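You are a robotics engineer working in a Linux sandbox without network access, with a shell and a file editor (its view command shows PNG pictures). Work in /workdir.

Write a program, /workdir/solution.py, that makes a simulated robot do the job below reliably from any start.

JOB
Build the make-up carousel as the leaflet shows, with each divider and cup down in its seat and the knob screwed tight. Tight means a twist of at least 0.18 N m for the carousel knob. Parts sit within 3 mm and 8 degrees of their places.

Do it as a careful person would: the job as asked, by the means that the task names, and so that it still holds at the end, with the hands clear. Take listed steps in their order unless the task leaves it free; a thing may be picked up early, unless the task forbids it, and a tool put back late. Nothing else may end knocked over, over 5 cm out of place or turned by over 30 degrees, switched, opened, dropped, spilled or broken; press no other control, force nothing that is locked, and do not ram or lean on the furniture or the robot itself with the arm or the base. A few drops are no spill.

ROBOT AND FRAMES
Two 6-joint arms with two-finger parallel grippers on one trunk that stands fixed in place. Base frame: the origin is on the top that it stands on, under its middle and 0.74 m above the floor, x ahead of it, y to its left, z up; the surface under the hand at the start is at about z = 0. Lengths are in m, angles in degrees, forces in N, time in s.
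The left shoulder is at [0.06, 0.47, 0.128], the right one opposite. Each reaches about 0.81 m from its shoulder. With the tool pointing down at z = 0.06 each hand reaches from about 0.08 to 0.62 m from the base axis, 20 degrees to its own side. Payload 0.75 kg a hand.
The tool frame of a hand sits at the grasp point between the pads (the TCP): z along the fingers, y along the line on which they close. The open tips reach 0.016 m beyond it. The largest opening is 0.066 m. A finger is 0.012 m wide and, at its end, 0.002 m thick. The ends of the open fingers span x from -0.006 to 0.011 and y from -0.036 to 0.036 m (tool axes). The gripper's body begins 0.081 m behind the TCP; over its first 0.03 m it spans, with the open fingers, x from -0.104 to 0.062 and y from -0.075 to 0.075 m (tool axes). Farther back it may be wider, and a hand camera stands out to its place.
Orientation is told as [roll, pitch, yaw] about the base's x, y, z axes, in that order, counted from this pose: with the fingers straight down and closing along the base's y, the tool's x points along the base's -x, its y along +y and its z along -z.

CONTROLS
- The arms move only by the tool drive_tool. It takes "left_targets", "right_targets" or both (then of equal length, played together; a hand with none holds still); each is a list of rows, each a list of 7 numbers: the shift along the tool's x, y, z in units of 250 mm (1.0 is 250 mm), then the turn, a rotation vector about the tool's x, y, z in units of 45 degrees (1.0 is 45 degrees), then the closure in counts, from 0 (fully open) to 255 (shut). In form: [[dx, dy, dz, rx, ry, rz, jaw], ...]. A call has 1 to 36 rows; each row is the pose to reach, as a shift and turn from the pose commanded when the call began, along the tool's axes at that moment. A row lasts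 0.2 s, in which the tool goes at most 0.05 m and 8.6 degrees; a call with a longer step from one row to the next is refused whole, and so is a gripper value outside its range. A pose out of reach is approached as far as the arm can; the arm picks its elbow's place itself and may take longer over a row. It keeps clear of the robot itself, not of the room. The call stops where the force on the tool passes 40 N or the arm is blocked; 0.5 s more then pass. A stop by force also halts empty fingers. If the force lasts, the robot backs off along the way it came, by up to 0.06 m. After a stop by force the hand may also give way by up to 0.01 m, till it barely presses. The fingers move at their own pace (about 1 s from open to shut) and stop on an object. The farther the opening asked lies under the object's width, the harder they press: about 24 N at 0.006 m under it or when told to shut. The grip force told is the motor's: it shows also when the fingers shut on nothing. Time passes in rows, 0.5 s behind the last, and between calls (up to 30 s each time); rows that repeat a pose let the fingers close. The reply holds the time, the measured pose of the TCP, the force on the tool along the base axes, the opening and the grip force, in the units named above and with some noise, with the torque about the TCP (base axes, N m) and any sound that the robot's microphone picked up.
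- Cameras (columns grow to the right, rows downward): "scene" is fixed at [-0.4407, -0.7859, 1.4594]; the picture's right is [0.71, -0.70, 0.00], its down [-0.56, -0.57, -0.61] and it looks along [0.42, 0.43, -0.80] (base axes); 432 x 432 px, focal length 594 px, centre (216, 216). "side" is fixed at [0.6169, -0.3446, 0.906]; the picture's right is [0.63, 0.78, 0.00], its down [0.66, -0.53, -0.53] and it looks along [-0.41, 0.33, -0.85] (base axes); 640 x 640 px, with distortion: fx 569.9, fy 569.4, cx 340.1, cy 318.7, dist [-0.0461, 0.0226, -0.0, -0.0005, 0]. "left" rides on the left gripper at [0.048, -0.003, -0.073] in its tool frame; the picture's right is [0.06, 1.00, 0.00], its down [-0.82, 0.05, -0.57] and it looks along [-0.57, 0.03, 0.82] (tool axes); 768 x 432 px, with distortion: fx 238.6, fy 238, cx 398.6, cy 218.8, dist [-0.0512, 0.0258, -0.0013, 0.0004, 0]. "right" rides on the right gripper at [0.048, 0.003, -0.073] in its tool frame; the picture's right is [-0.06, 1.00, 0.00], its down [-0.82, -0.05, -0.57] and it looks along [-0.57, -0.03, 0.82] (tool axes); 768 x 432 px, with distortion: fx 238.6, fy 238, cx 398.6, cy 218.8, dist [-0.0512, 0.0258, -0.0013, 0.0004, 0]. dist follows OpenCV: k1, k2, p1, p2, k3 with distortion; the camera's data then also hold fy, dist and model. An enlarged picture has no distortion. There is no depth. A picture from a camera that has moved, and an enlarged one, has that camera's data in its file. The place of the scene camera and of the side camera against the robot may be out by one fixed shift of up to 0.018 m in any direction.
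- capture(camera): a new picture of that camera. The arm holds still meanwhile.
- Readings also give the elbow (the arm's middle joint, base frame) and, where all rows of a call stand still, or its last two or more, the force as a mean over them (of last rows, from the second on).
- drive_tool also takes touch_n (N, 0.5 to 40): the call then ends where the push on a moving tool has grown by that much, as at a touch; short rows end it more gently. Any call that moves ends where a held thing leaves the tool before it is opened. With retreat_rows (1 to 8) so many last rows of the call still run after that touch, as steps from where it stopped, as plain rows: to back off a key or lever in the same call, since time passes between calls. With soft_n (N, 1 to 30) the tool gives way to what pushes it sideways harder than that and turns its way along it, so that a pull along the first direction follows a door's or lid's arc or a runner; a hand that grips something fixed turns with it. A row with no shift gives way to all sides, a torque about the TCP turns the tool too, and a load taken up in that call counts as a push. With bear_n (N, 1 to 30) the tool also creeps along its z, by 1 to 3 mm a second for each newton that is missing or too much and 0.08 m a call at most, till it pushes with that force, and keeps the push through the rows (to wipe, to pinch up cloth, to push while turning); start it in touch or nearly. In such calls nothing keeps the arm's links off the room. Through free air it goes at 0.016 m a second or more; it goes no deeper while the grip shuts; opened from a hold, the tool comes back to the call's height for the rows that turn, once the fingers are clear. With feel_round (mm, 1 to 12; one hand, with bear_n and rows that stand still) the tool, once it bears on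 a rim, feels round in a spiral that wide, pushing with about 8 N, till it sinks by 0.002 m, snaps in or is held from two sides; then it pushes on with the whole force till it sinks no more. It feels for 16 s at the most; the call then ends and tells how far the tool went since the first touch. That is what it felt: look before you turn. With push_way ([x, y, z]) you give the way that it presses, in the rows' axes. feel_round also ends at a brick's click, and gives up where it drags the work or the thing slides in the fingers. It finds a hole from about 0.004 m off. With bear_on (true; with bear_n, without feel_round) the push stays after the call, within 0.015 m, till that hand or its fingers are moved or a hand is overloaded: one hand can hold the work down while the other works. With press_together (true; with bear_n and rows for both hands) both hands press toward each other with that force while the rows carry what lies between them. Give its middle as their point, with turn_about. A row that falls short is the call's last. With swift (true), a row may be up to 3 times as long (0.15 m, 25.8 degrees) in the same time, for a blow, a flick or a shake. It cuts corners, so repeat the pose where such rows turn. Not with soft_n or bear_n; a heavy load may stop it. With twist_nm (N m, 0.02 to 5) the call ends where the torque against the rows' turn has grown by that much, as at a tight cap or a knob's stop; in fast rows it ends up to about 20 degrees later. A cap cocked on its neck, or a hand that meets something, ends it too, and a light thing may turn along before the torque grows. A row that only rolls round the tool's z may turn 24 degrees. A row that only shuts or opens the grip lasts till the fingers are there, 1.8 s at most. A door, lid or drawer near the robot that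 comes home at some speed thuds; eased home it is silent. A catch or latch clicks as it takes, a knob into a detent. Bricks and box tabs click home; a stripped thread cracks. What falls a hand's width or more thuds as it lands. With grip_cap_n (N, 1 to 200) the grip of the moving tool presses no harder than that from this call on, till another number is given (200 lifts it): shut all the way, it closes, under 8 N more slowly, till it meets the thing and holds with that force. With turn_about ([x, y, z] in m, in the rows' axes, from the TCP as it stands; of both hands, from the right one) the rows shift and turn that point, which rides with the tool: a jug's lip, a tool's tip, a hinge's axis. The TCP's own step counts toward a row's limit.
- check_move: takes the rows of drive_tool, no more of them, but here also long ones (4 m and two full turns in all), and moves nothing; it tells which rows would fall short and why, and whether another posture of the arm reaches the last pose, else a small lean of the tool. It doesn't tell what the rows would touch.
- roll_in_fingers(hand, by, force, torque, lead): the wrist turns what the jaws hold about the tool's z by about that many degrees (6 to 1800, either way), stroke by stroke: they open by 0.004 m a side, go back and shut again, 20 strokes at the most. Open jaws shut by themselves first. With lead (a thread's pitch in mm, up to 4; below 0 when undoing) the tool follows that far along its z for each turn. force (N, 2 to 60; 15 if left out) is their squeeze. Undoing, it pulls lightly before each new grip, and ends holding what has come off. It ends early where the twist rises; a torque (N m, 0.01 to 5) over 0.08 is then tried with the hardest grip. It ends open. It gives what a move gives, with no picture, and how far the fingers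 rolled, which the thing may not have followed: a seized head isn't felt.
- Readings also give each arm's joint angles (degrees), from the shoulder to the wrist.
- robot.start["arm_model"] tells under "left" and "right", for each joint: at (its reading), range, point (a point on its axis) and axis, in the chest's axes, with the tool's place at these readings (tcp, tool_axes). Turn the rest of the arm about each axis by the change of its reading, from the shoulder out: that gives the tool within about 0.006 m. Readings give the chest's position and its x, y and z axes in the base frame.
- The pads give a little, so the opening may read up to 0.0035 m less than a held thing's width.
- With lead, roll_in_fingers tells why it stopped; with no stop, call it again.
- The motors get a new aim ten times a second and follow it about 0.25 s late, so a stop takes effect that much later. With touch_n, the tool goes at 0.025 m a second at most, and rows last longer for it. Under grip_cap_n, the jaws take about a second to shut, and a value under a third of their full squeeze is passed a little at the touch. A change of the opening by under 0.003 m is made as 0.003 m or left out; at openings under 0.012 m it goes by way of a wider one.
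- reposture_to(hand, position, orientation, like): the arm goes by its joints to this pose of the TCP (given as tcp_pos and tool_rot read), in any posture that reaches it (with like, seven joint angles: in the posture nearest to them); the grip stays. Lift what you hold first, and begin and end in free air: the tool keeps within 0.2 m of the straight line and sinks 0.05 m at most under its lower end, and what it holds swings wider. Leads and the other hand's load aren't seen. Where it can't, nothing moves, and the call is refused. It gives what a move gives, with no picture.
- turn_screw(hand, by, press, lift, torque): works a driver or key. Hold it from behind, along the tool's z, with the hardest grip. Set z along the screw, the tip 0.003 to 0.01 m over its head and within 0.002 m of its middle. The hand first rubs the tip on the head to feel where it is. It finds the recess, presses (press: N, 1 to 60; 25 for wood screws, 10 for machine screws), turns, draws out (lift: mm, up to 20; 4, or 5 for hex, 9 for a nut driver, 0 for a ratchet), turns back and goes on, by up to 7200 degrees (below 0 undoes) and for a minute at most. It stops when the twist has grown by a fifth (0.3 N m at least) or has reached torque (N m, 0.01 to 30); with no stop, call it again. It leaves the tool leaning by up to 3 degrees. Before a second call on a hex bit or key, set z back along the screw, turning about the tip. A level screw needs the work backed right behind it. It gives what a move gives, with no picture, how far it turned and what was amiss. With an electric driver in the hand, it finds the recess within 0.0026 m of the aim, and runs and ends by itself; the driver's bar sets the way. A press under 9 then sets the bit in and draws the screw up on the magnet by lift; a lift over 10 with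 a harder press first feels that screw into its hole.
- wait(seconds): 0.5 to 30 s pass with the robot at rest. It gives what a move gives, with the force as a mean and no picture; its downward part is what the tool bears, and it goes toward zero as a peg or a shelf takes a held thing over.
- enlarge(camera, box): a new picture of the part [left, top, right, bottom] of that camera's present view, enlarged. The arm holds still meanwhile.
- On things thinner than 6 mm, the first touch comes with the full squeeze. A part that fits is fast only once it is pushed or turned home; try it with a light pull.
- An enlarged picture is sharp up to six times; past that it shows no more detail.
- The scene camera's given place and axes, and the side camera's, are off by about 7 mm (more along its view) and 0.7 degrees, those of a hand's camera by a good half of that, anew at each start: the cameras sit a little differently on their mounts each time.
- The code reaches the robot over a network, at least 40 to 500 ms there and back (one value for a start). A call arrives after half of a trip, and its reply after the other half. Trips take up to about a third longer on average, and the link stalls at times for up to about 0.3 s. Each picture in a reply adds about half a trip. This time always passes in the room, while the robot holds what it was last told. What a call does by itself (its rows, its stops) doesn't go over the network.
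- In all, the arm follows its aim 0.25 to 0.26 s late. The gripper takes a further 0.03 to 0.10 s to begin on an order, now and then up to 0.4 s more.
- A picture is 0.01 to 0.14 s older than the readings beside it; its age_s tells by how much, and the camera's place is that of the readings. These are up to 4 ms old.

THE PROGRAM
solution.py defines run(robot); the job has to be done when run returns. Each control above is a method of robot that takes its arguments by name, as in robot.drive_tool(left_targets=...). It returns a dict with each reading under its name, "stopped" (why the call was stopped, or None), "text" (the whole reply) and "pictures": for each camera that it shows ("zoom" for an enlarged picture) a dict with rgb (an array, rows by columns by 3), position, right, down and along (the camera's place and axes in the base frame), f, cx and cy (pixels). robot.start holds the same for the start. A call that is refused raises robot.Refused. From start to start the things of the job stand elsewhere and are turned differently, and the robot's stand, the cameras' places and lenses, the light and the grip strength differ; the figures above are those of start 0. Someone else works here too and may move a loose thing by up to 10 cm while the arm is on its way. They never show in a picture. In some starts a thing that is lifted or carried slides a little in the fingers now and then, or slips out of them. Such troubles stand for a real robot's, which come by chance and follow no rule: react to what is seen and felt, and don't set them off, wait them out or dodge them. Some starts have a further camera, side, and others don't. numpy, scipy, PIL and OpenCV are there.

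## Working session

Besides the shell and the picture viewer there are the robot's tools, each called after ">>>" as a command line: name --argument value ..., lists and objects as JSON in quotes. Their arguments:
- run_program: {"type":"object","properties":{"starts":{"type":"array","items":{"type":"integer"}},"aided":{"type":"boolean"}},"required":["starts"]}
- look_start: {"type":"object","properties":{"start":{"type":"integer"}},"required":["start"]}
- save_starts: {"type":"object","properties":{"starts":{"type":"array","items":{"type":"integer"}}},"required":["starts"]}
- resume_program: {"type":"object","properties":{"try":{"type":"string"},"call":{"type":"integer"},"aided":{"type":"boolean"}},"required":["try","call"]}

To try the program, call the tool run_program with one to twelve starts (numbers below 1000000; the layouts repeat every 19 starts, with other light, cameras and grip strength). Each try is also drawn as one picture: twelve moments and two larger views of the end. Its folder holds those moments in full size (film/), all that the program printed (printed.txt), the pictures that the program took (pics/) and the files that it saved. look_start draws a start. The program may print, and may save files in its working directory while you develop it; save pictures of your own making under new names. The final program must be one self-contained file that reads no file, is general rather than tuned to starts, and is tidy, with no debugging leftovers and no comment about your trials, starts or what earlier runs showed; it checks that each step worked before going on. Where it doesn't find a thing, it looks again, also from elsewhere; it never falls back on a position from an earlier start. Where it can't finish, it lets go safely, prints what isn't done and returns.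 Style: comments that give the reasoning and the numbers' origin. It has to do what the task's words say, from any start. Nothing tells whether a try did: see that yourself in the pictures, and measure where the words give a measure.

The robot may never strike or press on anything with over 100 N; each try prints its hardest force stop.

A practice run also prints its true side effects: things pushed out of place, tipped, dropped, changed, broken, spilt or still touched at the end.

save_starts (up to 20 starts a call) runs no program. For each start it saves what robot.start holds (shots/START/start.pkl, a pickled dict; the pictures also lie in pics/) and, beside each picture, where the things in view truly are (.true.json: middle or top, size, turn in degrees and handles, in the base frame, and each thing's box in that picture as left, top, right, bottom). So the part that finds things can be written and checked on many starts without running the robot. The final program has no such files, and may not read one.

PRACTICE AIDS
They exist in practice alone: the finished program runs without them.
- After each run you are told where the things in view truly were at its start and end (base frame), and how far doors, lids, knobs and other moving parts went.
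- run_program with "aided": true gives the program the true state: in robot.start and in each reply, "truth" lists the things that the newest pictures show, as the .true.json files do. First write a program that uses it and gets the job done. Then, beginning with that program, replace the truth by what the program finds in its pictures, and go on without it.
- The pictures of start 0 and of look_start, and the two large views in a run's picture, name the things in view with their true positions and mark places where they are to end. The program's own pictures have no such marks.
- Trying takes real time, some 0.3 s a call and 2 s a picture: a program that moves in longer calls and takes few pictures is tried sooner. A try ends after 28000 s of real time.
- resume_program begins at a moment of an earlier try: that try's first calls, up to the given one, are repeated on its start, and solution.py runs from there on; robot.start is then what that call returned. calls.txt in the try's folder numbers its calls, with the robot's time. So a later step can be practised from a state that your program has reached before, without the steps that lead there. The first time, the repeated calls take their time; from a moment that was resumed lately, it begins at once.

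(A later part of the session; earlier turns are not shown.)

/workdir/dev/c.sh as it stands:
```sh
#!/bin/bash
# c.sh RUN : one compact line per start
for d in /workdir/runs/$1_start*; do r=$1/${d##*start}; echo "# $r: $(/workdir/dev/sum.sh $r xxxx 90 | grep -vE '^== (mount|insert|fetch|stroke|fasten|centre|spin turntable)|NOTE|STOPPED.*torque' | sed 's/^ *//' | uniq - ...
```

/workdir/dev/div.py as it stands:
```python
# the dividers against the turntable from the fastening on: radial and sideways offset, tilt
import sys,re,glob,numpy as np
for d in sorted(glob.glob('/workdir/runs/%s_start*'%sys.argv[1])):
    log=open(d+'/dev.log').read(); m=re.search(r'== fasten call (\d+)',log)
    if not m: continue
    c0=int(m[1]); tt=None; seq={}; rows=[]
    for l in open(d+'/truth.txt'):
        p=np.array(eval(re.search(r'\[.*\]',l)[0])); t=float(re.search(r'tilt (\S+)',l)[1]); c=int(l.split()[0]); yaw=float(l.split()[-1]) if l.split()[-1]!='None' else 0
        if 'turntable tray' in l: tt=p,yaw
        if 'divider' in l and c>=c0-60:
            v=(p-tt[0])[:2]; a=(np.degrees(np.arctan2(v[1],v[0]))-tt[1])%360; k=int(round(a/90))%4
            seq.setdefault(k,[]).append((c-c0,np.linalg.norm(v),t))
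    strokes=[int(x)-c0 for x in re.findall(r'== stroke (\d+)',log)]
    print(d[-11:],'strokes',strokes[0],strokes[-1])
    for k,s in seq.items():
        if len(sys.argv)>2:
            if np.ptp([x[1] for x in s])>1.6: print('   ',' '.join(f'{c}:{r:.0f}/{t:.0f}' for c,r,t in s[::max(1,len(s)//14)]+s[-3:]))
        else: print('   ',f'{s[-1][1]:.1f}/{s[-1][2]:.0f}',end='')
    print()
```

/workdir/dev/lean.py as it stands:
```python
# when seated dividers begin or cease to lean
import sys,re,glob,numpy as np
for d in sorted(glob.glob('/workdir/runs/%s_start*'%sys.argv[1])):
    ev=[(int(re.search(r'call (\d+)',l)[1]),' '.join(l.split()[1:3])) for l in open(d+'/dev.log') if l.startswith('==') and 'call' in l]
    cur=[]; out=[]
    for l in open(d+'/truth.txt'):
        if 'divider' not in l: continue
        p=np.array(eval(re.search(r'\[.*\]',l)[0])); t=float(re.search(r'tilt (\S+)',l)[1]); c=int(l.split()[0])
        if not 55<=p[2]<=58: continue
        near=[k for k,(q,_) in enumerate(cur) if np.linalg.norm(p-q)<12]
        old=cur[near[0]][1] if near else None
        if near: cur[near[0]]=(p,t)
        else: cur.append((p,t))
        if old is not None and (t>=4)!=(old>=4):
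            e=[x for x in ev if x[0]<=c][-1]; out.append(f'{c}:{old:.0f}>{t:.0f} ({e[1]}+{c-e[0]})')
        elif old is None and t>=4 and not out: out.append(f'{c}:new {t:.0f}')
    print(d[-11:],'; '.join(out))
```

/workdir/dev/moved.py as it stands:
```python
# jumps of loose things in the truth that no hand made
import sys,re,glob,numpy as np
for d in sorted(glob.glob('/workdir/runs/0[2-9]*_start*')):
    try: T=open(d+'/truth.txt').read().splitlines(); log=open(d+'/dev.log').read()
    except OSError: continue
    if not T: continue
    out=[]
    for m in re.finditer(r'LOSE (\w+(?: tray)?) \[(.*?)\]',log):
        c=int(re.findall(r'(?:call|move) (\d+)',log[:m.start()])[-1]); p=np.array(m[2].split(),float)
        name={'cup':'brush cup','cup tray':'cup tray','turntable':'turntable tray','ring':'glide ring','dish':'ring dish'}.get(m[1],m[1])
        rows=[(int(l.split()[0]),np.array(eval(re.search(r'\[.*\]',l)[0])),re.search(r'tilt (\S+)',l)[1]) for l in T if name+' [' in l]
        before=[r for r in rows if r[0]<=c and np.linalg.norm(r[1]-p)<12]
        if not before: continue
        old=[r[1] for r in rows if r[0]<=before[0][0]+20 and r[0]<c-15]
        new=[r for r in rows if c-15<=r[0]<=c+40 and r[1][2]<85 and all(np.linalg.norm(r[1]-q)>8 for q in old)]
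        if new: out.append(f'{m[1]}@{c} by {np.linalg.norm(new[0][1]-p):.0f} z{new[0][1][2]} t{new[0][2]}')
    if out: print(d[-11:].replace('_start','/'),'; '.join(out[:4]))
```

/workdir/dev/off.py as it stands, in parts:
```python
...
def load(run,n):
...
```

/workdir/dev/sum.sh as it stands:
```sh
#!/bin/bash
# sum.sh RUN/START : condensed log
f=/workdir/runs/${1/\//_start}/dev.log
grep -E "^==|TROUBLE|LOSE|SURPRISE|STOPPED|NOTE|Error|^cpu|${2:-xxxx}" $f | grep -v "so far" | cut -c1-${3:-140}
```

>>> run_program --starts '[62,72,73,74,75,76,77,78,79,80,81,82]' --aided true

```text
start 62: the program ran to its end; ended at 2802 s after 1621 calls; force stops 0; side effects: none; picture: runs/043_start62/film.png
truly, at the start (base frame, m): carousel foot middle [0.322, 0.08, 0.026], turned -90.0 degrees; glide ring middle [0.217, 0.195, 0.011], turned 85.0 degrees; turntable tray middle [0.392, 0.309, 0.079], turned -92.0 degrees; carousel divider middle [0.242, 0.426, 0.035], turned -2.0 degrees; carousel divider middle [0.24, 0.376, 0.035], turned -2.0 degrees; carousel divider middle [0.238, 0.326, 0.035], turned -2.0 degrees; carousel divider middle [0.236, 0.276, 0.035], turned -2.0 degrees; carousel sleeve middle [0.29, 0.001, 0.017], turned 81.0 degrees; cup tray middle [0.408, -0.207, 0.016], turned -90.0 degrees; brush cup middle [0.319, -0.08, 0.029], turned -19.0 degrees; brush cup middle [0.235, -0.133, 0.029], turned -79.0 degrees; brush cup middle [0.23, -0.189, 0.029], turned -90.0 degrees; brush cup middle [0.082, -0.29, 0.023], turned -127.0 degrees; carousel sleeve middle [0.289, -0.157, 0.023], turned -76.0 degrees; ring dish middle [0.423, -0.051, 0.014], turned -48.0 degrees; carousel knob middle [0.454, 0.082, 0.016], turned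 98.0 degrees
truly, at the end (base frame, m): carousel foot middle [0.322, 0.08, 0.026], turned -90.0 degrees; glide ring middle [0.323, 0.08, 0.021], turned 91.0 degrees; turntable tray middle [0.323, 0.08, 0.098], turned -92.0 degrees; carousel divider middle [0.274, 0.081, 0.057], turned -2.0 degrees; carousel divider middle [0.322, 0.032, 0.057], turned 88.0 degrees; carousel divider middle [0.372, 0.079, 0.057], turned 179.0 degrees; carousel divider middle [0.324, 0.129, 0.057], turned -91.0 degrees; carousel sleeve middle [0.323, 0.08, 0.072], turned -93.0 degrees; cup tray middle [0.323, 0.08, 0.099], turned -2.0 degrees; brush cup middle [0.286, 0.047, 0.115], turned -22.0 degrees; brush cup middle [0.357, 0.044, 0.115], turned -53.0 degrees; brush cup middle [0.289, 0.116, 0.115], turned -90.0 degrees; brush cup middle [0.359, 0.114, 0.115], turned 96.0 degrees; carousel sleeve middle [0.323, 0.08, 0.126], turned -92.0 degrees; ring dish middle [0.323, 0.08, 0.151], turned -2.0 degrees; carousel knob middle [0.323, 0.08, 0.174], turned 126.0 degrees

start 72: the program ran to its end; ended at 2512 s after 1403 calls; force stops 0; side effects: none; picture: runs/043_start72/film.png
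truly, at the start (base frame, m): carousel foot middle [0.32, 0.068, 0.026], turned -90.0 degrees; glide ring middle [0.224, 0.187, 0.011], turned 0.0 degrees; turntable tray middle [0.406, 0.28, 0.079], turned -85.0 degrees; carousel divider middle [0.237, 0.421, 0.035], turned 1.0 degrees; carousel divider middle [0.238, 0.371, 0.035], turned 1.0 degrees; carousel divider middle [0.238, 0.321, 0.035], turned 1.0 degrees; carousel divider middle [0.239, 0.271, 0.035], turned 1.0 degrees; carousel sleeve middle [0.275, -0.043, 0.023], turned 66.0 degrees; cup tray middle [0.408, -0.207, 0.016], turned -90.0 degrees; brush cup middle [0.194, -0.063, 0.029], turned 93.0 degrees; brush cup middle [0.23, -0.121, 0.029], turned -90.0 degrees; brush cup middle [0.253, -0.184, 0.029], turned -111.0 degrees; brush cup middle [0.2, -0.188, 0.029], turned -66.0 degrees; carousel sleeve middle [0.305, -0.104, 0.023], turned -154.0 degrees; ring dish middle [0.448, -0.021, 0.014], turned 71.0 degrees; carousel knob middle [0.422, 0.123, 0.016], turned -12.0 degrees
truly, at the end (base frame, m): carousel foot middle [0.321, 0.068, 0.026], turned -90.0 degrees; glide ring middle [0.321, 0.068, 0.021], turned -77.0 degrees; turntable tray middle [0.321, 0.068, 0.098], turned -91.0 degrees; carousel divider middle [0.272, 0.069, 0.057], turned -1.0 degrees; carousel divider middle [0.37, 0.068, 0.057], turned 179.0 degrees; carousel divider middle [0.32, 0.02, 0.057], turned 88.0 degrees; carousel divider middle [0.322, 0.117, 0.057], turned -91.0 degrees; carousel sleeve middle [0.321, 0.068, 0.126], turned 89.0 degrees; cup tray middle [0.321, 0.068, 0.099], turned -91.0 degrees; brush cup middle [0.286, 0.103, 0.115], turned 106.0 degrees; brush cup middle [0.356, 0.033, 0.115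], turned -74.0 degrees; brush cup middle [0.357, 0.102, 0.115], turned -126.0 degrees; brush cup middle [0.285, 0.034, 0.115], turned -66.0 degrees; carousel sleeve middle [0.321, 0.068, 0.072], turned -91.0 degrees; ring dish middle [0.321, 0.068, 0.151], turned 88.0 degrees; carousel knob middle [0.321, 0.068, 0.174], turned 30.0 degrees

start 73: the program ran to its end; ended at 2644 s after 1365 calls; force stops 0; side effects: none; picture: runs/043_start73/film.png
truly, at the start (base frame, m): carousel foot middle [0.294, -0.012, 0.026], turned -88.0 degrees; glide ring middle [0.198, 0.108, 0.011], turned -85.0 degrees; turntable tray middle [0.393, 0.213, 0.079], turned -90.0 degrees; carousel divider middle [0.239, 0.324, 0.035], turned 0.0 degrees; carousel divider middle [0.238, 0.274, 0.035], turned 0.0 degrees; carousel divider middle [0.238, 0.224, 0.035], turned 0.0 degrees; carousel divider middle [0.238, 0.174, 0.035], turned 0.0 degrees; carousel sleeve middle [0.334, -0.141, 0.023], turned -118.0 degrees; cup tray middle [0.408, -0.307, 0.016], turned -90.0 degrees; brush cup middle [0.181, -0.149, 0.027], turned -79.0 degrees; brush cup middle [0.281, -0.202, 0.029], turned 13.0 degrees; brush cup middle [0.23, -0.289, 0.029], turned -90.0 degrees; brush cup middle [0.181, -0.37, 0.027], turned 97.0 degrees; carousel sleeve middle [0.283, -0.309, 0.023], turned -65.0 degrees; ring dish middle [0.459, -0.182, 0.014], turned -37.0 degrees; carousel knob middle [0.423, -0.06, 0.016], turned -142.0 degrees
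truly, at the end (base frame, m): carousel foot middle [0.293, -0.013, 0.026], turned -88.0 degrees; glide ring middle [0.293, -0.012, 0.021], turned -101.0 degrees; turntable tray middle [0.293, -0.013, 0.098], turned -8.0 degrees; carousel divider middle [0.286, -0.062, 0.057], turned 82.0 degrees; carousel divider middle [0.244, -0.006, 0.057], turned -8.0 degrees; carousel divider middle [0.297, 0.036, 0.057], turned -98.0 degrees; carousel divider middle [0.342, -0.02, 0.057], turned 172.0 degrees; carousel sleeve middle [0.293, -0.013, 0.072], turned -9.0 degrees; cup tray middle [0.293, -0.013, 0.099], turned -8.0 degrees; brush cup middle [0.322, -0.053, 0.115], turned -175.0 degrees; brush cup middle [0.333, 0.017, 0.115], turned 17.0 degrees; brush cup middle [0.253, -0.042, 0.115], turned -69.0 degrees; brush cup middle [0.264, 0.027, 0.115], turned 13.0 degrees; carousel sleeve middle [0.293, -0.013, 0.126], turned -9.0 degrees; ring dish middle [0.293, -0.013, 0.151], turned 81.0 degrees; carousel knob middle [0.293, -0.013, 0.174], turned 135.0 degrees

start 74: the program ran to its end; ended at 2303 s after 1333 calls; force stops 0; side effects: none; picture: runs/043_start74/film.png
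truly, at the start (base frame, m): carousel foot middle [0.277, 0.035, 0.026], turned -92.0 degrees; glide ring middle [0.226, 0.186, 0.011], turned -95.0 degrees; turntable tray middle [0.359, 0.238, 0.079], turned 174.0 degrees; carousel divider middle [0.192, 0.375, 0.035], turned 0.0 degrees; carousel divider middle [0.192, 0.325, 0.035], turned 0.0 degrees; carousel divider middle [0.192, 0.275, 0.035], turned 0.0 degrees; carousel divider middle [0.192, 0.225, 0.035], turned 0.0 degrees; carousel sleeve middle [0.243, -0.328, 0.023], turned -30.0 degrees; cup tray middle [0.358, -0.257, 0.016], turned -90.0 degrees; brush cup middle [0.166, -0.08, 0.029], turned 160.0 degrees; brush cup middle [0.18, -0.171, 0.029], turned -90.0 degrees; brush cup middle [0.198, -0.256, 0.029], turned -74.0 degrees; brush cup middle [0.154, -0.338, 0.029], turned 106.0 degrees; carousel sleeve middle [0.3, -0.153, 0.023], turned -18.0 degrees; ring dish middle [0.392, 0.08, 0.008], turned 93.0 degrees; carousel knob middle [0.36, -0.124, 0.022], turned 89.0 degrees
truly, at the end (base frame, m): carousel foot middle [0.278, 0.036, 0.026], turned -92.0 degrees; glide ring middle [0.278, 0.036, 0.021], turned -84.0 degrees; turntable tray middle [0.278, 0.036, 0.098], turned -174.0 degrees; carousel divider middle [0.273, 0.085, 0.057], turned 96.0 degrees; carousel divider middle [0.327, 0.041, 0.057], turned 6.0 degrees; carousel divider middle [0.228, 0.031, 0.057], turned 6.0 degrees; carousel divider middle [0.283, -0.012, 0.057], turned 96.0 degrees; carousel sleeve middle [0.278, 0.036, 0.072], turned 96.0 degrees; cup tray middle [0.278, 0.036, 0.099], turned -84.0 degrees; brush cup middle [0.247, -0.003, 0.115], turned 148.0 degrees; brush cup middle [0.317, 0.004, 0.115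], turned -70.0 degrees; brush cup middle [0.311, 0.075, 0.115], turned -71.0 degrees; brush cup middle [0.24, 0.067, 0.115], turned -9.0 degrees; carousel sleeve middle [0.278, 0.036, 0.126], turned 6.0 degrees; ring dish middle [0.278, 0.036, 0.151], turned 95.0 degrees; carousel knob middle [0.278, 0.036, 0.174], turned 19.0 degrees

start 75: the program ran to its end; ended at 2500 s after 1387 calls; force stops 0; side effects: none; picture: runs/043_start75/film.png
truly, at the start (base frame, m): carousel foot middle [0.274, 0.032, 0.026], turned -90.0 degrees; glide ring middle [0.161, 0.165, 0.011], turned -147.0 degrees; turntable tray middle [0.345, 0.234, 0.079], turned 82.0 degrees; carousel divider middle [0.185, 0.375, 0.035], turned 3.0 degrees; carousel divider middle [0.187, 0.325, 0.035], turned 3.0 degrees; carousel divider middle [0.19, 0.275, 0.035], turned 3.0 degrees; carousel divider middle [0.193, 0.226, 0.035], turned 3.0 degrees; carousel sleeve middle [0.239, -0.081, 0.023], turned -81.0 degrees; cup tray middle [0.358, -0.257, 0.016], turned -90.0 degrees; brush cup middle [0.163, -0.08, 0.029], turned 25.0 degrees; brush cup middle [0.18, -0.171, 0.029], turned -90.0 degrees; brush cup middle [0.192, -0.245, 0.029], turned 171.0 degrees; brush cup middle [0.128, -0.328, 0.026], turned -63.0 degrees; carousel sleeve middle [0.24, -0.254, 0.023], turned 80.0 degrees; ring dish middle [0.352, -0.093, 0.014], turned 169.0 degrees; carousel knob middle [0.414, 0.068, 0.016], turned -119.0 degrees
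truly, at the end (base frame, m): carousel foot middle [0.275, 0.034, 0.026], turned -90.0 degrees; glide ring middle [0.274, 0.034, 0.021], turned -107.0 degrees; turntable tray middle [0.274, 0.034, 0.098], turned 106.0 degrees; carousel divider middle [0.261, 0.082, 0.057], turned 106.0 degrees; carousel divider middle [0.321, 0.047, 0.057], turned 16.0 degrees; carousel divider middle [0.228, 0.021, 0.057], turned 16.0 degrees; carousel divider middle [0.287, -0.012, 0.057], turned 106.0 degrees; carousel sleeve middle [0.274, 0.034, 0.072], turned 15.0 degrees; cup tray middle [0.275, 0.034, 0.099], turned -75.0 degrees; brush cup middle [0.249, -0.009, 0.115], turned 41.0 degrees; brush cup middle [0.318, 0.01, 0.115], turned -46.0 degrees; brush cup middle [0.3, 0.078, 0.115], turned -175.0 degrees; brush cup middle [0.231, 0.059, 0.115], turned -139.0 degrees; carousel sleeve middle [0.274, 0.034, 0.126], turned -165.0 degrees; ring dish middle [0.274, 0.034, 0.151], turned -164.0 degrees; carousel knob middle [0.274, 0.034, 0.174], turned -89.0 degrees

start 76: the program ran to its end; ended at 2186 s after 1361 calls; force stops 0; side effects: none; picture: runs/043_start76/film.png
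truly, at the start (base frame, m): carousel foot middle [0.33, 0.024, 0.026], turned -95.0 degrees; glide ring middle [0.259, 0.141, 0.011], turned -18.0 degrees; turntable tray middle [0.391, 0.271, 0.079], turned -87.0 degrees; carousel divider middle [0.231, 0.374, 0.035], turned 3.0 degrees; carousel divider middle [0.233, 0.324, 0.035], turned 3.0 degrees; carousel divider middle [0.235, 0.274, 0.035], turned 3.0 degrees; carousel divider middle [0.237, 0.224, 0.035], turned 3.0 degrees; carousel sleeve middle [0.275, -0.087, 0.023], turned -70.0 degrees; cup tray middle [0.408, -0.257, 0.016], turned -90.0 degrees; brush cup middle [0.181, -0.156, 0.027], turned 139.0 degrees; brush cup middle [0.258, -0.153, 0.029], turned -70.0 degrees; brush cup middle [0.221, -0.249, 0.029], turned 170.0 degrees; brush cup middle [0.225, -0.376, 0.023], turned 96.0 degrees; carousel sleeve middle [0.422, -0.15, 0.023], turned 131.0 degrees; ring dish middle [0.471, -0.063, 0.013], turned -179.0 degrees; carousel knob middle [0.482, 0.049, 0.016], turned 162.0 degrees
truly, at the end (base frame, m): carousel foot middle [0.331, 0.025, 0.026], turned -95.0 degrees; glide ring middle [0.331, 0.024, 0.021], turned -51.0 degrees; turntable tray middle [0.331, 0.025, 0.098], turned -93.0 degrees; carousel divider middle [0.328, -0.023, 0.057], turned 87.0 degrees; carousel divider middle [0.281, 0.027, 0.057], turned -3.0 degrees; carousel divider middle [0.333, 0.074, 0.057], turned -92.0 degrees; carousel divider middle [0.38, 0.023, 0.057], turned 178.0 degrees; carousel sleeve middle [0.331, 0.025, 0.072], turned -3.0 degrees; cup tray middle [0.33, 0.025, 0.099], turned -3.0 degrees; brush cup middle [0.368, 0.058, 0.115], turned 15.0 degrees; brush cup middle [0.294, -0.008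, 0.115], turned -59.0 degrees; brush cup middle [0.364, -0.013, 0.115], turned -162.0 degrees; brush cup middle [0.297, 0.062, 0.115], turned 107.0 degrees; carousel sleeve middle [0.331, 0.025, 0.126], turned 177.0 degrees; ring dish middle [0.331, 0.025, 0.151], turned 176.0 degrees; carousel knob middle [0.331, 0.025, 0.174], turned 144.0 degrees

start 77: the program ran to its end; ended at 2205 s after 1411 calls; force stops 0; side effects: none; picture: runs/043_start77/film.png
truly, at the start (base frame, m): carousel foot middle [0.255, 0.072, 0.026], turned -95.0 degrees; glide ring middle [0.262, 0.192, 0.011], turned -170.0 degrees; turntable tray middle [0.395, 0.351, 0.079], turned -81.0 degrees; carousel divider middle [0.228, 0.421, 0.035], turned 3.0 degrees; carousel divider middle [0.23, 0.371, 0.035], turned 3.0 degrees; carousel divider middle [0.232, 0.321, 0.035], turned 3.0 degrees; carousel divider middle [0.235, 0.271, 0.035], turned 3.0 degrees; carousel sleeve middle [0.321, -0.039, 0.023], turned -14.0 degrees; cup tray middle [0.408, -0.207, 0.016], turned -90.0 degrees; brush cup middle [0.252, -0.053, 0.029], turned 28.0 degrees; brush cup middle [0.23, -0.121, 0.029], turned -90.0 degrees; brush cup middle [0.276, -0.184, 0.029], turned 177.0 degrees; brush cup middle [0.2, -0.289, 0.029], turned -4.0 degrees; carousel sleeve middle [0.224, -0.178, 0.023], turned -111.0 degrees; ring dish middle [0.388, -0.002, 0.012], turned 102.0 degrees; carousel knob middle [0.427, -0.094, 0.022], turned 33.0 degrees
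truly, at the end (base frame, m): carousel foot middle [0.255, 0.076, 0.026], turned -95.0 degrees; glide ring middle [0.255, 0.076, 0.021], turned 158.0 degrees; turntable tray middle [0.255, 0.076, 0.098], turned -70.0 degrees; carousel divider middle [0.238, 0.121, 0.057], turned 110.0 degrees; carousel divider middle [0.272, 0.032, 0.057], turned 110.0 degrees; carousel divider middle [0.209, 0.059, 0.057], turned 20.0 degrees; carousel divider middle [0.299, 0.093, 0.057], turned -160.0 degrees; carousel sleeve middle [0.255, 0.076, 0.126], turned 19.0 degrees; cup tray middle [0.255, 0.076, 0.099], turned -71.0 degrees; brush cup middle [0.233, 0.031, 0.115], turned 63.0 degrees; brush cup middle [0.3, 0.054, 0.115], turned -56.0 degrees; brush cup middle [0.21, 0.097, 0.115], turned -136.0 degrees; brush cup middle [0.277, 0.121, 0.115], turned 32.0 degrees; carousel sleeve middle [0.255, 0.076, 0.072], turned 20.0 degrees; ring dish middle [0.255, 0.076, 0.151], turned 19.0 degrees; carousel knob middle [0.255, 0.076, 0.174], turned 5.0 degrees

start 78: the program ran to its end; ended at 2223 s after 1399 calls; force stops 0; side effects: none; picture: runs/043_start78/film.png
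truly, at the start (base frame, m): carousel foot middle [0.252, 0.037, 0.026], turned -83.0 degrees; glide ring middle [0.192, 0.165, 0.011], turned -90.0 degrees; turntable tray middle [0.347, 0.265, 0.079], turned -90.0 degrees; carousel divider middle [0.192, 0.375, 0.035], turned 0.0 degrees; carousel divider middle [0.192, 0.325, 0.035], turned 0.0 degrees; carousel divider middle [0.192, 0.275, 0.035], turned 0.0 degrees; carousel divider middle [0.192, 0.225, 0.035], turned 0.0 degrees; carousel sleeve middle [0.194, -0.071, 0.023], turned 76.0 degrees; cup tray middle [0.358, -0.257, 0.016], turned -90.0 degrees; brush cup middle [0.206, -0.117, 0.029], turned -173.0 degrees; brush cup middle [0.218, -0.177, 0.029], turned 12.0 degrees; brush cup middle [0.18, -0.239, 0.029], turned -90.0 degrees; brush cup middle [0.085, -0.304, 0.023], turned -105.0 degrees; carousel sleeve middle [0.236, -0.264, 0.023], turned -77.0 degrees; ring dish middle [0.408, -0.023, 0.008], turned -5.0 degrees; carousel knob middle [0.406, -0.148, 0.022], turned -32.0 degrees
truly, at the end (base frame, m): carousel foot middle [0.253, 0.039, 0.026], turned -84.0 degrees; glide ring middle [0.253, 0.038, 0.021], turned 137.0 degrees; turntable tray middle [0.253, 0.039, 0.098], turned -72.0 degrees; carousel divider middle [0.238, 0.087, 0.057], turned 108.0 degrees; carousel divider middle [0.299, 0.054, 0.057], turned 18.0 degrees; carousel divider middle [0.206, 0.022, 0.057], turned 18.0 degrees; carousel divider middle [0.267, -0.007, 0.057], turned 107.0 degrees; carousel sleeve middle [0.253, 0.039, 0.126], turned 107.0 degrees; cup tray middle [0.253, 0.039, 0.099], turned -73.0 degrees; brush cup middle [0.297, 0.016, 0.115], turned -125.0 degrees; brush cup middle [0.23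, -0.005, 0.115], turned 46.0 degrees; brush cup middle [0.277, 0.083, 0.115], turned -78.0 degrees; brush cup middle [0.209, 0.062, 0.115], turned 106.0 degrees; carousel sleeve middle [0.253, 0.039, 0.072], turned 107.0 degrees; ring dish middle [0.253, 0.039, 0.151], turned 19.0 degrees; carousel knob middle [0.253, 0.039, 0.174], turned -147.0 degrees

start 79: the program ran to its end; ended at 2384 s after 1457 calls; force stops 0; side effects: none; picture: runs/043_start79/film.png
truly, at the start (base frame, m): carousel foot middle [0.257, 0.038, 0.026], turned -93.0 degrees; glide ring middle [0.218, 0.16, 0.011], turned -63.0 degrees; turntable tray middle [0.358, 0.288, 0.079], turned 3.0 degrees; carousel divider middle [0.192, 0.375, 0.035], turned 0.0 degrees; carousel divider middle [0.192, 0.325, 0.035], turned 0.0 degrees; carousel divider middle [0.192, 0.275, 0.035], turned 0.0 degrees; carousel divider middle [0.192, 0.225, 0.035], turned 0.0 degrees; carousel sleeve middle [0.228, -0.314, 0.023], turned 120.0 degrees; cup tray middle [0.349, -0.249, 0.016], turned -88.0 degrees; brush cup middle [0.136, -0.1, 0.029], turned 0.0 degrees; brush cup middle [0.185, -0.169, 0.029], turned 40.0 degrees; brush cup middle [0.245, -0.243, 0.029], turned -1.0 degrees; brush cup middle [0.151, -0.356, 0.026], turned -60.0 degrees; carousel sleeve middle [0.24, -0.171, 0.023], turned -88.0 degrees; ring dish middle [0.347, -0.099, 0.014], turned 30.0 degrees; carousel knob middle [0.374, 0.036, 0.016], turned -128.0 degrees
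truly, at the end (base frame, m): carousel foot middle [0.258, 0.039, 0.026], turned -93.0 degrees; glide ring middle [0.258, 0.038, 0.021], turned -77.0 degrees; turntable tray middle [0.258, 0.039, 0.098], turned -1.0 degrees; carousel divider middle [0.259, 0.089, 0.057], turned 90.0 degrees; carousel divider middle [0.257, -0.009, 0.057], turned 89.0 degrees; carousel divider middle [0.308, 0.038, 0.057], turned 179.0 degrees; carousel divider middle [0.21, 0.039, 0.057], turned -1.0 degrees; carousel sleeve middle [0.258, 0.039, 0.126], turned 178.0 degrees; cup tray middle [0.258, 0.039, 0.099], turned -91.0 degrees; brush cup middle [0.295, 0.074, 0.115], turned -20.0 degrees; brush cup middle [0.293, 0.003, 0.115], turned 68.0 degrees; brush cup middle [0.223, 0.004, 0.115], turned 14.0 degrees; brush cup middle [0.224, 0.076, 0.115], turned 163.0 degrees; carousel sleeve middle [0.258, 0.039, 0.072], turned -1.0 degrees; ring dish middle [0.258, 0.039, 0.151], turned 88.0 degrees; carousel knob middle [0.258, 0.039, 0.174], turned 177.0 degrees

start 80: the program ran to its end; ended at 2563 s after 1383 calls; force stops 0; side effects: none; picture: runs/043_start80/film.png
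truly, at the start (base frame, m): carousel foot middle [0.343, 0.031, 0.026], turned 177.0 degrees; glide ring middle [0.217, 0.123, 0.01], turned -87.0 degrees; turntable tray middle [0.358, 0.246, 0.079], turned 178.0 degrees; carousel divider middle [0.19, 0.371, 0.035], turned 0.0 degrees; carousel divider middle [0.191, 0.321, 0.035], turned 0.0 degrees; carousel divider middle [0.191, 0.271, 0.035], turned 0.0 degrees; carousel divider middle [0.191, 0.221, 0.035], turned 0.0 degrees; carousel sleeve middle [0.253, -0.103, 0.023], turned -89.0 degrees; cup tray middle [0.361, -0.253, 0.016], turned -89.0 degrees; brush cup middle [0.181, -0.102, 0.029], turned -89.0 degrees; brush cup middle [0.182, -0.17, 0.029], turned -89.0 degrees; brush cup middle [0.216, -0.25, 0.029], turned 152.0 degrees; brush cup middle [0.199, -0.321, 0.029], turned 78.0 degrees; carousel sleeve middle [0.23, -0.198, 0.023], turned -121.0 degrees; ring dish middle [0.406, -0.097, 0.014], turned 12.0 degrees; carousel knob middle [0.328, -0.112, 0.022], turned 91.0 degrees
truly, at the end (base frame, m): carousel foot middle [0.344, 0.032, 0.026], turned 177.0 degrees; glide ring middle [0.344, 0.032, 0.021], turned -96.0 degrees; turntable tray middle [0.344, 0.032, 0.098], turned -176.0 degrees; carousel divider middle [0.341, 0.081, 0.057], turned -86.0 degrees; carousel divider middle [0.348, -0.016, 0.057], turned 94.0 degrees; carousel divider middle [0.295, 0.029, 0.057], turned 4.0 degrees; carousel divider middle [0.393, 0.035, 0.057], turned -176.0 degrees; carousel sleeve middle [0.345, 0.032, 0.072], turned 5.0 degrees; cup tray middle [0.344, 0.032, 0.099], turned -85.0 degrees; brush cup middle [0.306, 0.065, 0.115], turned -70.0 degrees; brush cup middle [0.313, -0.007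, 0.115], turned -102.0 degrees; brush cup middle [0.383, 0.0, 0.115], turned -171.0 degrees; brush cup middle [0.376, 0.071, 0.115], turned 171.0 degrees; carousel sleeve middle [0.344, 0.032, 0.126], turned -85.0 degrees; ring dish middle [0.344, 0.032, 0.151], turned 4.0 degrees; carousel knob middle [0.344, 0.032, 0.174], turned 113.0 degrees

start 81: the program ran to its end; ended at 2503 s after 1527 calls; force stops 0; side effects: none; picture: runs/043_start81/film.png
truly, at the start (base frame, m): carousel foot middle [0.322, 0.08, 0.026], turned -90.0 degrees; glide ring middle [0.217, 0.195, 0.011], turned 85.0 degrees; turntable tray middle [0.392, 0.309, 0.079], turned -92.0 degrees; carousel divider middle [0.242, 0.425, 0.035], turned -2.0 degrees; carousel divider middle [0.24, 0.375, 0.035], turned -2.0 degrees; carousel divider middle [0.238, 0.326, 0.035], turned -2.0 degrees; carousel divider middle [0.236, 0.276, 0.035], turned -2.0 degrees; carousel sleeve middle [0.29, 0.001, 0.017], turned 80.0 degrees; cup tray middle [0.408, -0.207, 0.016], turned -90.0 degrees; brush cup middle [0.319, -0.08, 0.029], turned -19.0 degrees; brush cup middle [0.235, -0.133, 0.029], turned -79.0 degrees; brush cup middle [0.23, -0.189, 0.029], turned -90.0 degrees; brush cup middle [0.082, -0.29, 0.023], turned -127.0 degrees; carousel sleeve middle [0.289, -0.157, 0.023], turned -76.0 degrees; ring dish middle [0.423, -0.051, 0.014], turned -48.0 degrees; carousel knob middle [0.454, 0.082, 0.016], turned 98.0 degrees
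truly, at the end (base frame, m): carousel foot middle [0.323, 0.081, 0.026], turned -90.0 degrees; glide ring middle [0.323, 0.08, 0.021], turned 46.0 degrees; turntable tray middle [0.323, 0.081, 0.098], turned -89.0 degrees; carousel divider middle [0.274, 0.081, 0.057], turned 1.0 degrees; carousel divider middle [0.323, 0.033, 0.057], turned 90.0 degrees; carousel divider middle [0.373, 0.081, 0.057], turned -179.0 degrees; carousel divider middle [0.323, 0.129, 0.057], turned -89.0 degrees; carousel sleeve middle [0.323, 0.081, 0.072], turned -89.0 degrees; cup tray middle [0.323, 0.081, 0.099], turned 0.0 degrees; brush cup middle [0.288, 0.046, 0.115], turned -5.0 degrees; brush cup middle [0.358, 0.045, 0.115], turned -44.0 degrees; brush cup middle [0.288, 0.116, 0.115], turned -61.0 degrees; brush cup middle [0.357, 0.116, 0.115], turned 111.0 degrees; carousel sleeve middle [0.323, 0.081, 0.126], turned -90.0 degrees; ring dish middle [0.323, 0.081, 0.151], turned 0.0 degrees; carousel knob middle [0.323, 0.081, 0.174], turned 41.0 degrees

start 82: the program ran to its end; ended at 2458 s after 1528 calls; force stops 0; side effects: none; picture: runs/043_start82/film.png
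truly, at the start (base frame, m): carousel foot middle [0.315, -0.016, 0.026], turned -92.0 degrees; glide ring middle [0.282, 0.094, 0.011], turned 179.0 degrees; turntable tray middle [0.397, 0.215, 0.079], turned -90.0 degrees; carousel divider middle [0.242, 0.325, 0.035], turned 0.0 degrees; carousel divider middle [0.242, 0.275, 0.035], turned 0.0 degrees; carousel divider middle [0.242, 0.225, 0.035], turned 0.0 degrees; carousel divider middle [0.242, 0.175, 0.035], turned 0.0 degrees; carousel sleeve middle [0.333, -0.185, 0.023], turned 89.0 degrees; cup tray middle [0.408, -0.307, 0.016], turned -90.0 degrees; brush cup middle [0.205, -0.137, 0.029], turned 35.0 degrees; brush cup middle [0.23, -0.221, 0.029], turned -90.0 degrees; brush cup middle [0.281, -0.281, 0.029], turned -17.0 degrees; brush cup middle [0.153, -0.281, 0.023], turned -21.0 degrees; carousel sleeve middle [0.224, -0.316, 0.023], turned 84.0 degrees; ring dish middle [0.44, -0.024, 0.008], turned -48.0 degrees; carousel knob middle [0.44, -0.094, 0.014], turned 38.0 degrees
truly, at the end (base frame, m): carousel foot middle [0.314, -0.02, 0.026], turned -93.0 degrees; glide ring middle [0.314, -0.02, 0.021], turned 140.0 degrees; turntable tray middle [0.313, -0.021, 0.098], turned -92.0 degrees; carousel divider middle [0.264, -0.018, 0.057], turned -2.0 degrees; carousel divider middle [0.311, -0.07, 0.057], turned 87.0 degrees; carousel divider middle [0.362, -0.023, 0.057], turned 178.0 degrees; carousel divider middle [0.316, 0.027, 0.057], turned -92.0 degrees; carousel sleeve middle [0.314, -0.021, 0.072], turned 177.0 degrees; cup tray middle [0.314, -0.021, 0.099], turned -93.0 degrees; brush cup middle [0.347, -0.058, 0.115], turned 48.0 degrees; brush cup middle [0.35,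 0.012, 0.115], turned -91.0 degrees; brush cup middle [0.277, -0.055, 0.115], turned -3.0 degrees; brush cup middle [0.28, 0.016, 0.115], turned 17.0 degrees; carousel sleeve middle [0.314, -0.021, 0.126], turned 87.0 degrees; ring dish middle [0.313, -0.021, 0.151], turned -94.0 degrees; carousel knob middle [0.313, -0.021, 0.174], turned 38.0 degrees
```

```bash
cd /workdir; dev/c.sh 043; python3 dev/div.py 043 | paste - -; python3 dev/lean.py 043 2>&1 | tail -20
```

```text
# 043/62: SURPRISE sleeve;== set down call 118;SURPRISE divider;STOPPED 762 stopped in row 4 (right hand): the held thing left the tool; the commanded ;!! TROUBLE the cup tray has slipped out;LOSE cup tray [ 400. -214. 108.];SURPRISE cup tray;!! TROUBLE the cup does not go in;== built call 1618;cpu 325;
# 043/72: SURPRISE knob;LOSE divider [233. 274. 37.];== set down call 1079;== built call 1400;cpu 246;
# 043/73: SURPRISE turntable;!! TROUBLE the carousel has been moved;2 SURPRISE turntable;== built call 1362;cpu 233;
# 043/74: SURPRISE divider;SURPRISE cup tray;== built call 1330;cpu 263;
# 043/75: == spin dish 25 call 1131;== built call 1384;cpu 246;
# 043/76: 2 SURPRISE turntable;SURPRISE cup tray;== built call 1358;cpu 251;
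# 043/77: SURPRISE divider;== spin dish 28 call 1171;== built call 1408;cpu 261;
# 043/78: SURPRISE knob;2 SURPRISE divider;LOSE cup tray [ 361. -258. 16.];!! TROUBLE the cup tray has been moved;== spin dish 26 call 1166;== built call 1396;cpu 237;
# 043/79: == set down call 94;LOSE ring [224. 156. 10.];!! TROUBLE the fingers missed the ring;SURPRISE divider;SURPRISE turntable;2 SURPRISE divider;LOSE divider [202. 373. 34.];!! TROUBLE the divider has been moved;== built call 1454;cpu 258;
# 043/80: LOSE divider [202. 215. 33.];!! TROUBLE the divider has been moved;SURPRISE cup tray;== built call 1380;cpu 237;
# 043/81: == set down call 107;LOSE cup [ 227. -137. 28.];!! TROUBLE the cup has been moved;== built call 1524;cpu 291;
# 043/82: == set down call 98;== set down call 143;LOSE dish [ 130. -181. 8.];!! TROUBLE the fingers missed the dish;== built call 1525;cpu 272;
043_start62 strokes 63 154	    48.0/0    49.0/0    50.0/0    48.0/0
043_start72 strokes 49 132	    49.0/0    49.0/0    49.0/0    48.0/0
043_start73 strokes 49 140	    49.2/5    49.5/0    49.4/0    49.5/0
043_start74 strokes 47 142	    50.2/0    48.3/0    49.3/0    49.5/0
043_start75 strokes 51 152	    50.0/0    48.8/0    47.8/0    47.8/0
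043_start76 strokes 55 134	    48.1/0    50.1/0    49.0/0    49.1/0
043_start77 strokes 56 136	    47.8/0    47.2/2    49.0/0    47.2/0
043_start78 strokes 51 124	    48.4/0    47.1/0    50.0/6    50.3/0
043_start79 strokes 53 153	    48.0/0    48.0/0    50.0/0    50.0/0
043_start80 strokes 57 143	    48.2/0    49.0/0    49.1/0    49.1/0
043_start81 strokes 61 160	    49.0/0    49.0/0    48.0/0    50.0/0
043_start82 strokes 47 148	    50.0/0    49.0/0    50.0/0    48.1/0
043_start62 
043_start72 
043_start73 1361:0>5 (fasten call+147)
043_start74 
043_start75 
043_start76 
043_start77 470:2>4 (mount divider+68); 493:2>5 (spin turntable+20); 560:5>0 (mount divider+61); 594:0>6 (spin turntable+22); 594:6>0 (spin turntable+22); 1284:6>0 (fasten call+20)
043_start78 661:1>5 (mount divider+70)
043_start79 513:1>4 (mount divider+71); 538:4>0 (spin turntable+22); 637:6>0 (spin turntable+20); 723:7>0 (mount divider+65)
043_start80 
043_start81 
043_start82 
```

```bash
cd /workdir && python3 dev/rbias.py 043 | tail -52; cat dev/rbias.py
```

```text
47 believed -0.03787234042553192 0.5115929905289479 true -0.6103984438237152 0.7844554267918894 diff sd 0.7700755696625994
# believed against true radius of a divider just after its release, and true radius later on
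import sys,re,glob,numpy as np
rows=[]
for d in sorted(sum((glob.glob('/workdir/runs/%s_start*'%r) for r in sys.argv[1:]),[])):
    T=[(int(l.split()[0]),l.split()[1:3],np.array(eval(re.search(r'\[.*\]',l)[0])),float(re.search(r'tilt (\S+)',l)[1])) for l in open(d+'/truth.txt')]
    L=open(d+'/dev.log').read().split('\n'); ins=False; rel=False; call=0
    for l in L:
        m=re.match(r'-- view \d+ \w+ f=\d+ call (\d+)',l)
        if m: call=int(m[1])
        if l.startswith('== insert'): ins='divider' in l; rel=False
        if ins and l.startswith('   jaw') and ' 16.0' in l: rel=True
        if rel and 'CHECK' in l:
            b=[float(x) for x in re.findall(r'-?[\d.]+',l)]
            c=[t for t in T if t[0]<=call and t[1][0]=='turntable' and t[1][1]=='tray'][-1][2]
            v=[t for t in T if t[0]<=call and t[1][1]=='divider' and 55<=t[2][2]<=59]
            if v: rows.append((b[0],np.hypot(*(v[-1][2]-c)[:2])-49.5))
            rel=ins=False
r=np.array(rows); r=r[abs(r[:,1])<4]; print(len(r),'believed',r[:,0].mean(),r[:,0].std(),'true',r[:,1].mean(),r[:,1].std(),'diff sd',(r[:,0]-r[:,1]).std())
```

```bash
cd /workdir && for r in 039 040 041 043; do python3 dev/rbias.py $r; done; python3 dev/div.py 039 040 043 2>/dev/null | grep -v strokes | tr -s ' ' '\n' | grep / | cut -d/ -f1 | python3 -c "
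import sys,numpy as np
v=np.array([float(x) for x in sys.stdin]); print(len(v),v.mean(),v.std(),np.histogram(v,np.arange(46.5,53,0.5)))"; cat dev/div.py; ls start0/pics; python3 - <<'EOF'
import json,glob
f=sorted(glob.glob('/workdir/shots/*/pics/*scene.true.json'))[:1]
print(f)
d=json.load(open(f[0])); print(json.dumps(d)[:2500])
EOF
```

```text
32 believed -1.046875 0.74179022262025 true -1.4243062069531696 1.108001045666708 diff sd 0.8619986997049073
33 believed -0.5606060606060607 0.5776228159785819 true -0.7556545968122969 0.9150279029727625 diff sd 0.808913895149546
28 believed -0.17500000000000002 0.5448099275369872 true -0.6001362897333747 0.8343777682838371 diff sd 0.7950234475737147
47 believed -0.03787234042553192 0.5115929905289479 true -0.6103984438237152 0.7844554267918894 diff sd 0.7700755696625994
# the dividers against the turntable from the fastening on: radial and sideways offset, tilt
import sys,re,glob,numpy as np
for d in sorted(glob.glob('/workdir/runs/%s_start*'%sys.argv[1])):
    log=open(d+'/dev.log').read(); m=re.search(r'== fasten call (\d+)',log)
    if not m: continue
    c0=int(m[1]); tt=None; seq={}; rows=[]
    for l in open(d+'/truth.txt'):
        p=np.array(eval(re.search(r'\[.*\]',l)[0])); t=float(re.search(r'tilt (\S+)',l)[1]); c=int(l.split()[0]); yaw=float(l.split()[-1]) if l.split()[-1]!='None' else 0
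        if 'turntable tray' in l: tt=p,yaw
        if 'divider' in l and c>=c0-60:
            v=(p-tt[0])[:2]; a=(np.degrees(np.arctan2(v[1],v[0]))-tt[1])%360; k=int(round(a/90))%4
            seq.setdefault(k,[]).append((c-c0,np.linalg.norm(v),t))
    strokes=[int(x)-c0 for x in re.findall(r'== stroke (\d+)',log)]
    print(d[-11:],'strokes',strokes[0],strokes[-1])
    for k,s in seq.items():
        if len(sys.argv)>2:
            if np.ptp([x[1] for x in s])>1.6: print('   ',' '.join(f'{c}:{r:.0f}/{t:.0f}' for c,r,t in s[::max(1,len(s)//14)]+s[-3:]))
        else: print('   ',f'{s[-1][1]:.1f}/{s[-1][2]:.0f}',end='')
    print()
000_left.json
000_left.png
000_right.json
000_right.png
000_scene.json
000_scene.png
000_side.json
000_side.png
['/workdir/shots/0/pics/000_scene.true.json']
{"time_s": 0.0, "things": [{"name": "carousel foot", "centre": [0.33, 0.024, 0.026], "size": [0.136, 0.136, 0.051], "yaw": -95.0, "tilt": 0, "foot_top_z": [0.0, 0.051], "box": [181, 197, 225, 233]}, {"name": "glide ring", "centre": [0.259, 0.141, 0.011], "size": [0.042, 0.042, 0.009], "yaw": -18.0, "tilt": 0, "foot_top_z": [0.006, 0.015], "box": [154, 199, 168, 212]}, {"name": "turntable tray", "centre": [0.391, 0.27, 0.079], "size": [0.17, 0.17, 0.146], "yaw": -87.0, "tilt": 0, "foot_top_z": [0.006, 0.152], "box": [138, 134, 190, 181]}, {"name": "carousel divider", "centre": [0.231, 0.373, 0.035], "size": [0.063, 0.004, 0.058], "yaw": 3.0, "tilt": 0, "foot_top_z": [0.006, 0.064], "box": [97, 154, 114, 176]}, {"name": "carousel divider", "centre": [0.233, 0.324, 0.035], "size": [0.063, 0.004, 0.058], "yaw": 3.0, "tilt": 0, "foot_top_z": [0.006, 0.064], "box": [107, 162, 125, 184]}, {"name": "carousel divider", "centre": [0.235, 0.274, 0.035], "size": [0.063, 0.004, 0.058], "yaw": 3.0, "tilt":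 0, "foot_top_z": [0.006, 0.064], "box": [118, 170, 135, 193]}, {"name": "carousel divider", "centre": [0.238, 0.224, 0.035], "size": [0.063, 0.004, 0.058], "yaw": 3.0, "tilt": 0, "foot_top_z": [0.006, 0.064], "box": [129, 178, 146, 201]}, {"name": "carousel sleeve", "centre": [0.275, -0.087, 0.023], "size": [0.022, 0.022, 0.034], "yaw": -70.0, "tilt": 0, "foot_top_z": [0.006, 0.04], "box": [211, 236, 221, 250]}, {"name": "cup tray", "centre": [0.408, -0.257, 0.016], "size": [0.148, 0.148, 0.02], "yaw": -90.0, "tilt": 0, "foot_top_z": [0.006, 0.026], "box": [284, 231, 315, 275]}, {"name": "brush cup", "centre": [0.181, -0.156, 0.027], "size": [0.032, 0.032, 0.046], "yaw": 139.0, "tilt": 19, "foot_top_z": [-0.003, 0.056], "box": [203, 268, 217, 284]}, {"name": "brush cup", "centre": [0.258, -0.153, 0.029], "size": [0.032, 0.032, 0.046], "yaw": -70.0, "tilt": 0, "foot_top_z": [0.006, 0.052], "box": [223, 250, 234, 268]}, {"name": "brush cup", "centre": [0.221, -0.249, 0.029], "size": [0.032, 0.032, 0.046], "yaw": 169.0, "tilt": 0, "foot_top_z": [0.006, 0.052], "box": [238, 278, 250, 296]}, {"name": "brush cup", "centre": [0.225, -0.377, 0.023], "size": [0.032, 0.032, 0.046], "yaw": 96.0, "tilt": 0, "foot_top_z": [0.0, 0.046], "box": [279, 308, 286, 326]}, {"name": "carousel sleeve", "centre": [0.422, -0.15, 0.023], "size": [0.022, 0.022, 0.034], "yaw": 131.0, "tilt": 0, "foot_top_z": [0.006, 0.04]}, {"name": "ring dish", "centre": [0.471, -0.064, 0.013], "size": [0.056, Traceback (most recent call last):
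  File "<string>", line 3, in <module>
    v=np.array([float(x) for x in sys.stdin]); print(len(v),v.mean(),v.std(),np.histogram(v,np.arange(46.5,53,0.5)))
                ~~~~~^^^
ValueError: could not convert string to float: '-10:48\n'
```

```bash
cd /workdir && python3 dev/moved.py 043 2>&1 | tail -30; for s in 73 78 79 80 81 82; do echo "#### $s"; grep -n -B7 -m2 'TROUBLE' runs/043_start$s/dev.log | cut -c1-170; done
```

```text
028/30 turntable@149 by 78 z79 t0
028/32 cup@911 by 102 z23 t0
028/34 divider@437 by 290 z57 t0
028/36 sleeve@660 by 195 z72 t1
032/43 cup tray@784 by 33 z16 t0
037/48 cup@992 by 54 z29 t0
037/54 divider@515 by 32 z42 t89
039/59 cup@1015 by 72 z23 t0
040/63 dish@1156 by 98 z8 t0
040/66 cup tray@704 by 79 z16 t0
043/78 cup tray@670 by 45 z16 t0
043/79 ring@135 by 28 z8 t11; divider@648 by 390 z57 t0
043/81 cup@980 by 76 z29 t0
043/82 dish@1224 by 52 z8 t0
#### 73
283--- view 49 right f=462 call 164 cpu 69
284-   match foot 0.47 n=88 d [ 0.41  1.19  0.65 -0.18  0.11  0.01] sd [0.82 0.84 0.6  0.39 0.39 0.42]
285-   match foot 0.62 n=85 d [-0.63 -1.26 11.27  4.97 -1.92 -0.  ] sd [5.07 5.07 5.04 5.01 5.01 0.42]
286-   match foot 0.63 n=85 d [-0.43 -0.99  4.45  1.28 -0.5  -0.  ] sd [5.07 5.07 5.04 5.01 5.01 0.42]
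287-   match turntable 0.86 n=829 d [ 3.32  0.07 -5.43  0.07 -1.4   0.07] sd [0.87 0.85 0.77 0.34 0.36 0.43]
288-   SURPRISE turntable
289-   CHECK miss [ 1.14  3.35 35.36  0.73 -0.23  0.27]
290:!! TROUBLE the carousel has been moved
#### 78
1041-   move 669 right n=50 at [ 361.3 -275.7   74.1] err [0.04 2.34 1.59] F [0.2, 0.5, 2.9] gap 34.0 
1042--- view 149 right f=423 call 670 cpu 102
1043-   match cup tray 0.12 n=725 d [ 0.12  0.36  0.2   0.02 -0.19  0.01] sd [0.55 0.54 0.51 0.32 0.32 0.32]
1044-   match cup tray 0.26 n=633 d [-21.63  19.55   6.11  -0.94   0.65  -4.95] sd [5.03 5.03 5.03 5.01 5.01 5.01]
1045-   match cup tray 0.43 n=663 d [-7.37  9.84 -8.28 -1.13  0.87  4.81] sd [5.03 5.03 5.03 5.01 5.01 5.01]
1046-   match cup tray 0.14 n=796 d [ 0.23 -0.34  0.61 -0.07  0.84 -0.3 ] sd [1.14 1.14 1.12 1.05 1.05 1.05]
1047-   LOSE cup tray [ 361. -258.   16.]
1048:!! TROUBLE the cup tray has been moved
#### 79
215-   move 131 left n=1 at [221.7 158.2  25.1] err [-1.3  -0.35 -0.42] F [-4.0, 2.6, 1.0] gap 54.1 
216-   move 132 left n=1 at [221.7 158.2  25.1] err [-1.31 -0.35 -0.42] F [-2.4, 0.7, 0.7] gap 54.1 
217-   move 133 left n=1 at [221.8 158.2  25.1] err [-1.22 -0.34 -0.43] F [-3.6, 2.5, 1.5] gap 54.4 
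218-   move 134 left n=1 at [221.8 158.4  25.1] err [-1.21 -0.12 -0.43] F [-3.2, 1.2, -1.2] gap 54.1 
219-   move 135 left n=1 at [221.8 158.4  25.1] err [-1.2  -0.12 -0.43] F [-3.7, 2.6, -1.0] gap 54.4 
220-   jaw 136 left 0.0 -> 0.0 grip 20.5
221-   LOSE ring [224. 156.  10.]
222:!! TROUBLE the fingers missed the ring
--
964-   jaw 644 left 16.0 -> 16.3 grip 0.1
965-   move 647 left n=74 at [212.2 370.4 109.9] err [ 0.29 -1.97  1.53] F [0.6, 0.8, 3.1] gap 16.3 
966--- view 144 left f=617 call 648 cpu 106
967-   match divider 0.09 n=75 d [-0.    2.95  0.6  -0.73 -0.1   0.48] sd [0.7  0.65 1.23 0.42 0.54 0.38]
968-   match divider 0.56 n=58 d [ 2.61 11.04 -0.16  2.56  9.86 -1.99] sd [5.05 5.04 5.15 5.02 5.03 5.01]
969-   match divider 0.54 n=59 d [ 0.03  0.18 -0.87  0.16 -0.1  -0.17] sd [5.05 5.04 5.15 5.02 5.03 5.01]
970-   LOSE divider [202. 373.  34.]
971:!! TROUBLE the divider has been moved
#### 80
832-   jaw 545 left 16.0 -> 16.4 grip 0.1
833-   move 547 left n=42 at [183.7 213.  108.5] err [ 0.97 -1.95  3.33] F [1.5, -5.4, 1.0] gap 16.4 
834--- view 131 left f=595 call 548 cpu 84
835-   match divider 0.28 n=74 d [-0.23  0.34 -0.79  0.8   0.11 -0.2 ] sd [0.64 0.58 1.08 0.46 0.53 0.39]
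836-   match divider 0.32 n=75 d [-0.22  0.7  -3.54  1.23 -0.52 -0.35] sd [5.04 5.03 5.12 5.02 5.03 5.02]
837-   match divider 0.32 n=75 d [-0.54  0.02 -1.48 -0.   -0.41  0.02] sd [5.04 5.03 5.12 5.02 5.03 5.02]
838-   LOSE divider [202. 215.  33.]
839:!! TROUBLE the divider has been moved
#### 81
1556-   jaw 978 right 44.0 -> 44.6 grip 0.1
1557-   move 979 right n=28 at [ 218.2 -152.8   95.7] err [1.06 1.35 1.9 ] F [3.5, 6.8, -1.2] gap 44.6 
1558--- view 217 right f=844 call 980 cpu 180
1559-   match cup 0.02 n=167 d [-0.14 -0.06 -0.31  0.03 -0.03 -0.  ] sd [0.55 0.61 0.77 0.39 0.38 0.4 ]
1560-   match cup 0.13 n=146 d [14.51 -8.74  7.91  0.24  9.32 -0.  ] sd [5.03 5.04 5.06 5.01 5.01 0.4 ]
1561-   match cup 0.13 n=151 d [-0.98  0.29 -0.39  0.43  1.29 -0.  ] sd [5.03 5.04 5.06 5.01 5.01 0.4 ]
1562-   LOSE cup [ 227. -137.   28.]
1563:!! TROUBLE the cup has been moved
#### 82
2115--- view 269 right f=683 call 1223 cpu 245
2116-   match dish 0.01 n=236 d [-0.03  0.35 -0.02  0.01 -0.   -0.  ] sd [0.47 0.45 0.51 0.35 0.35 0.37]
2117-   match dish 0.01 n=236 d [-0.74 -0.02  0.38  0.27 -0.05 -0.1 ] sd [5.02 5.02 5.03 5.01 5.01 5.01]
2118-   match dish 0.01 n=234 d [ 0.68  0.33  1.48  0.97 -0.19  0.13] sd [5.02 5.02 5.03 5.01 5.01 5.01]
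2119-   move 1224 right n=1 at [ 129.5 -181.9   23.7] err [-0.22  0.97  0.57] F [-0.9, 0.4, 3.7] gap 33.6 
2120-   jaw 1225 right 0.0 -> 0.0 grip 25.7
2121-   LOSE dish [ 130. -181.    8.]
2122:!! TROUBLE the fingers missed the dish
```

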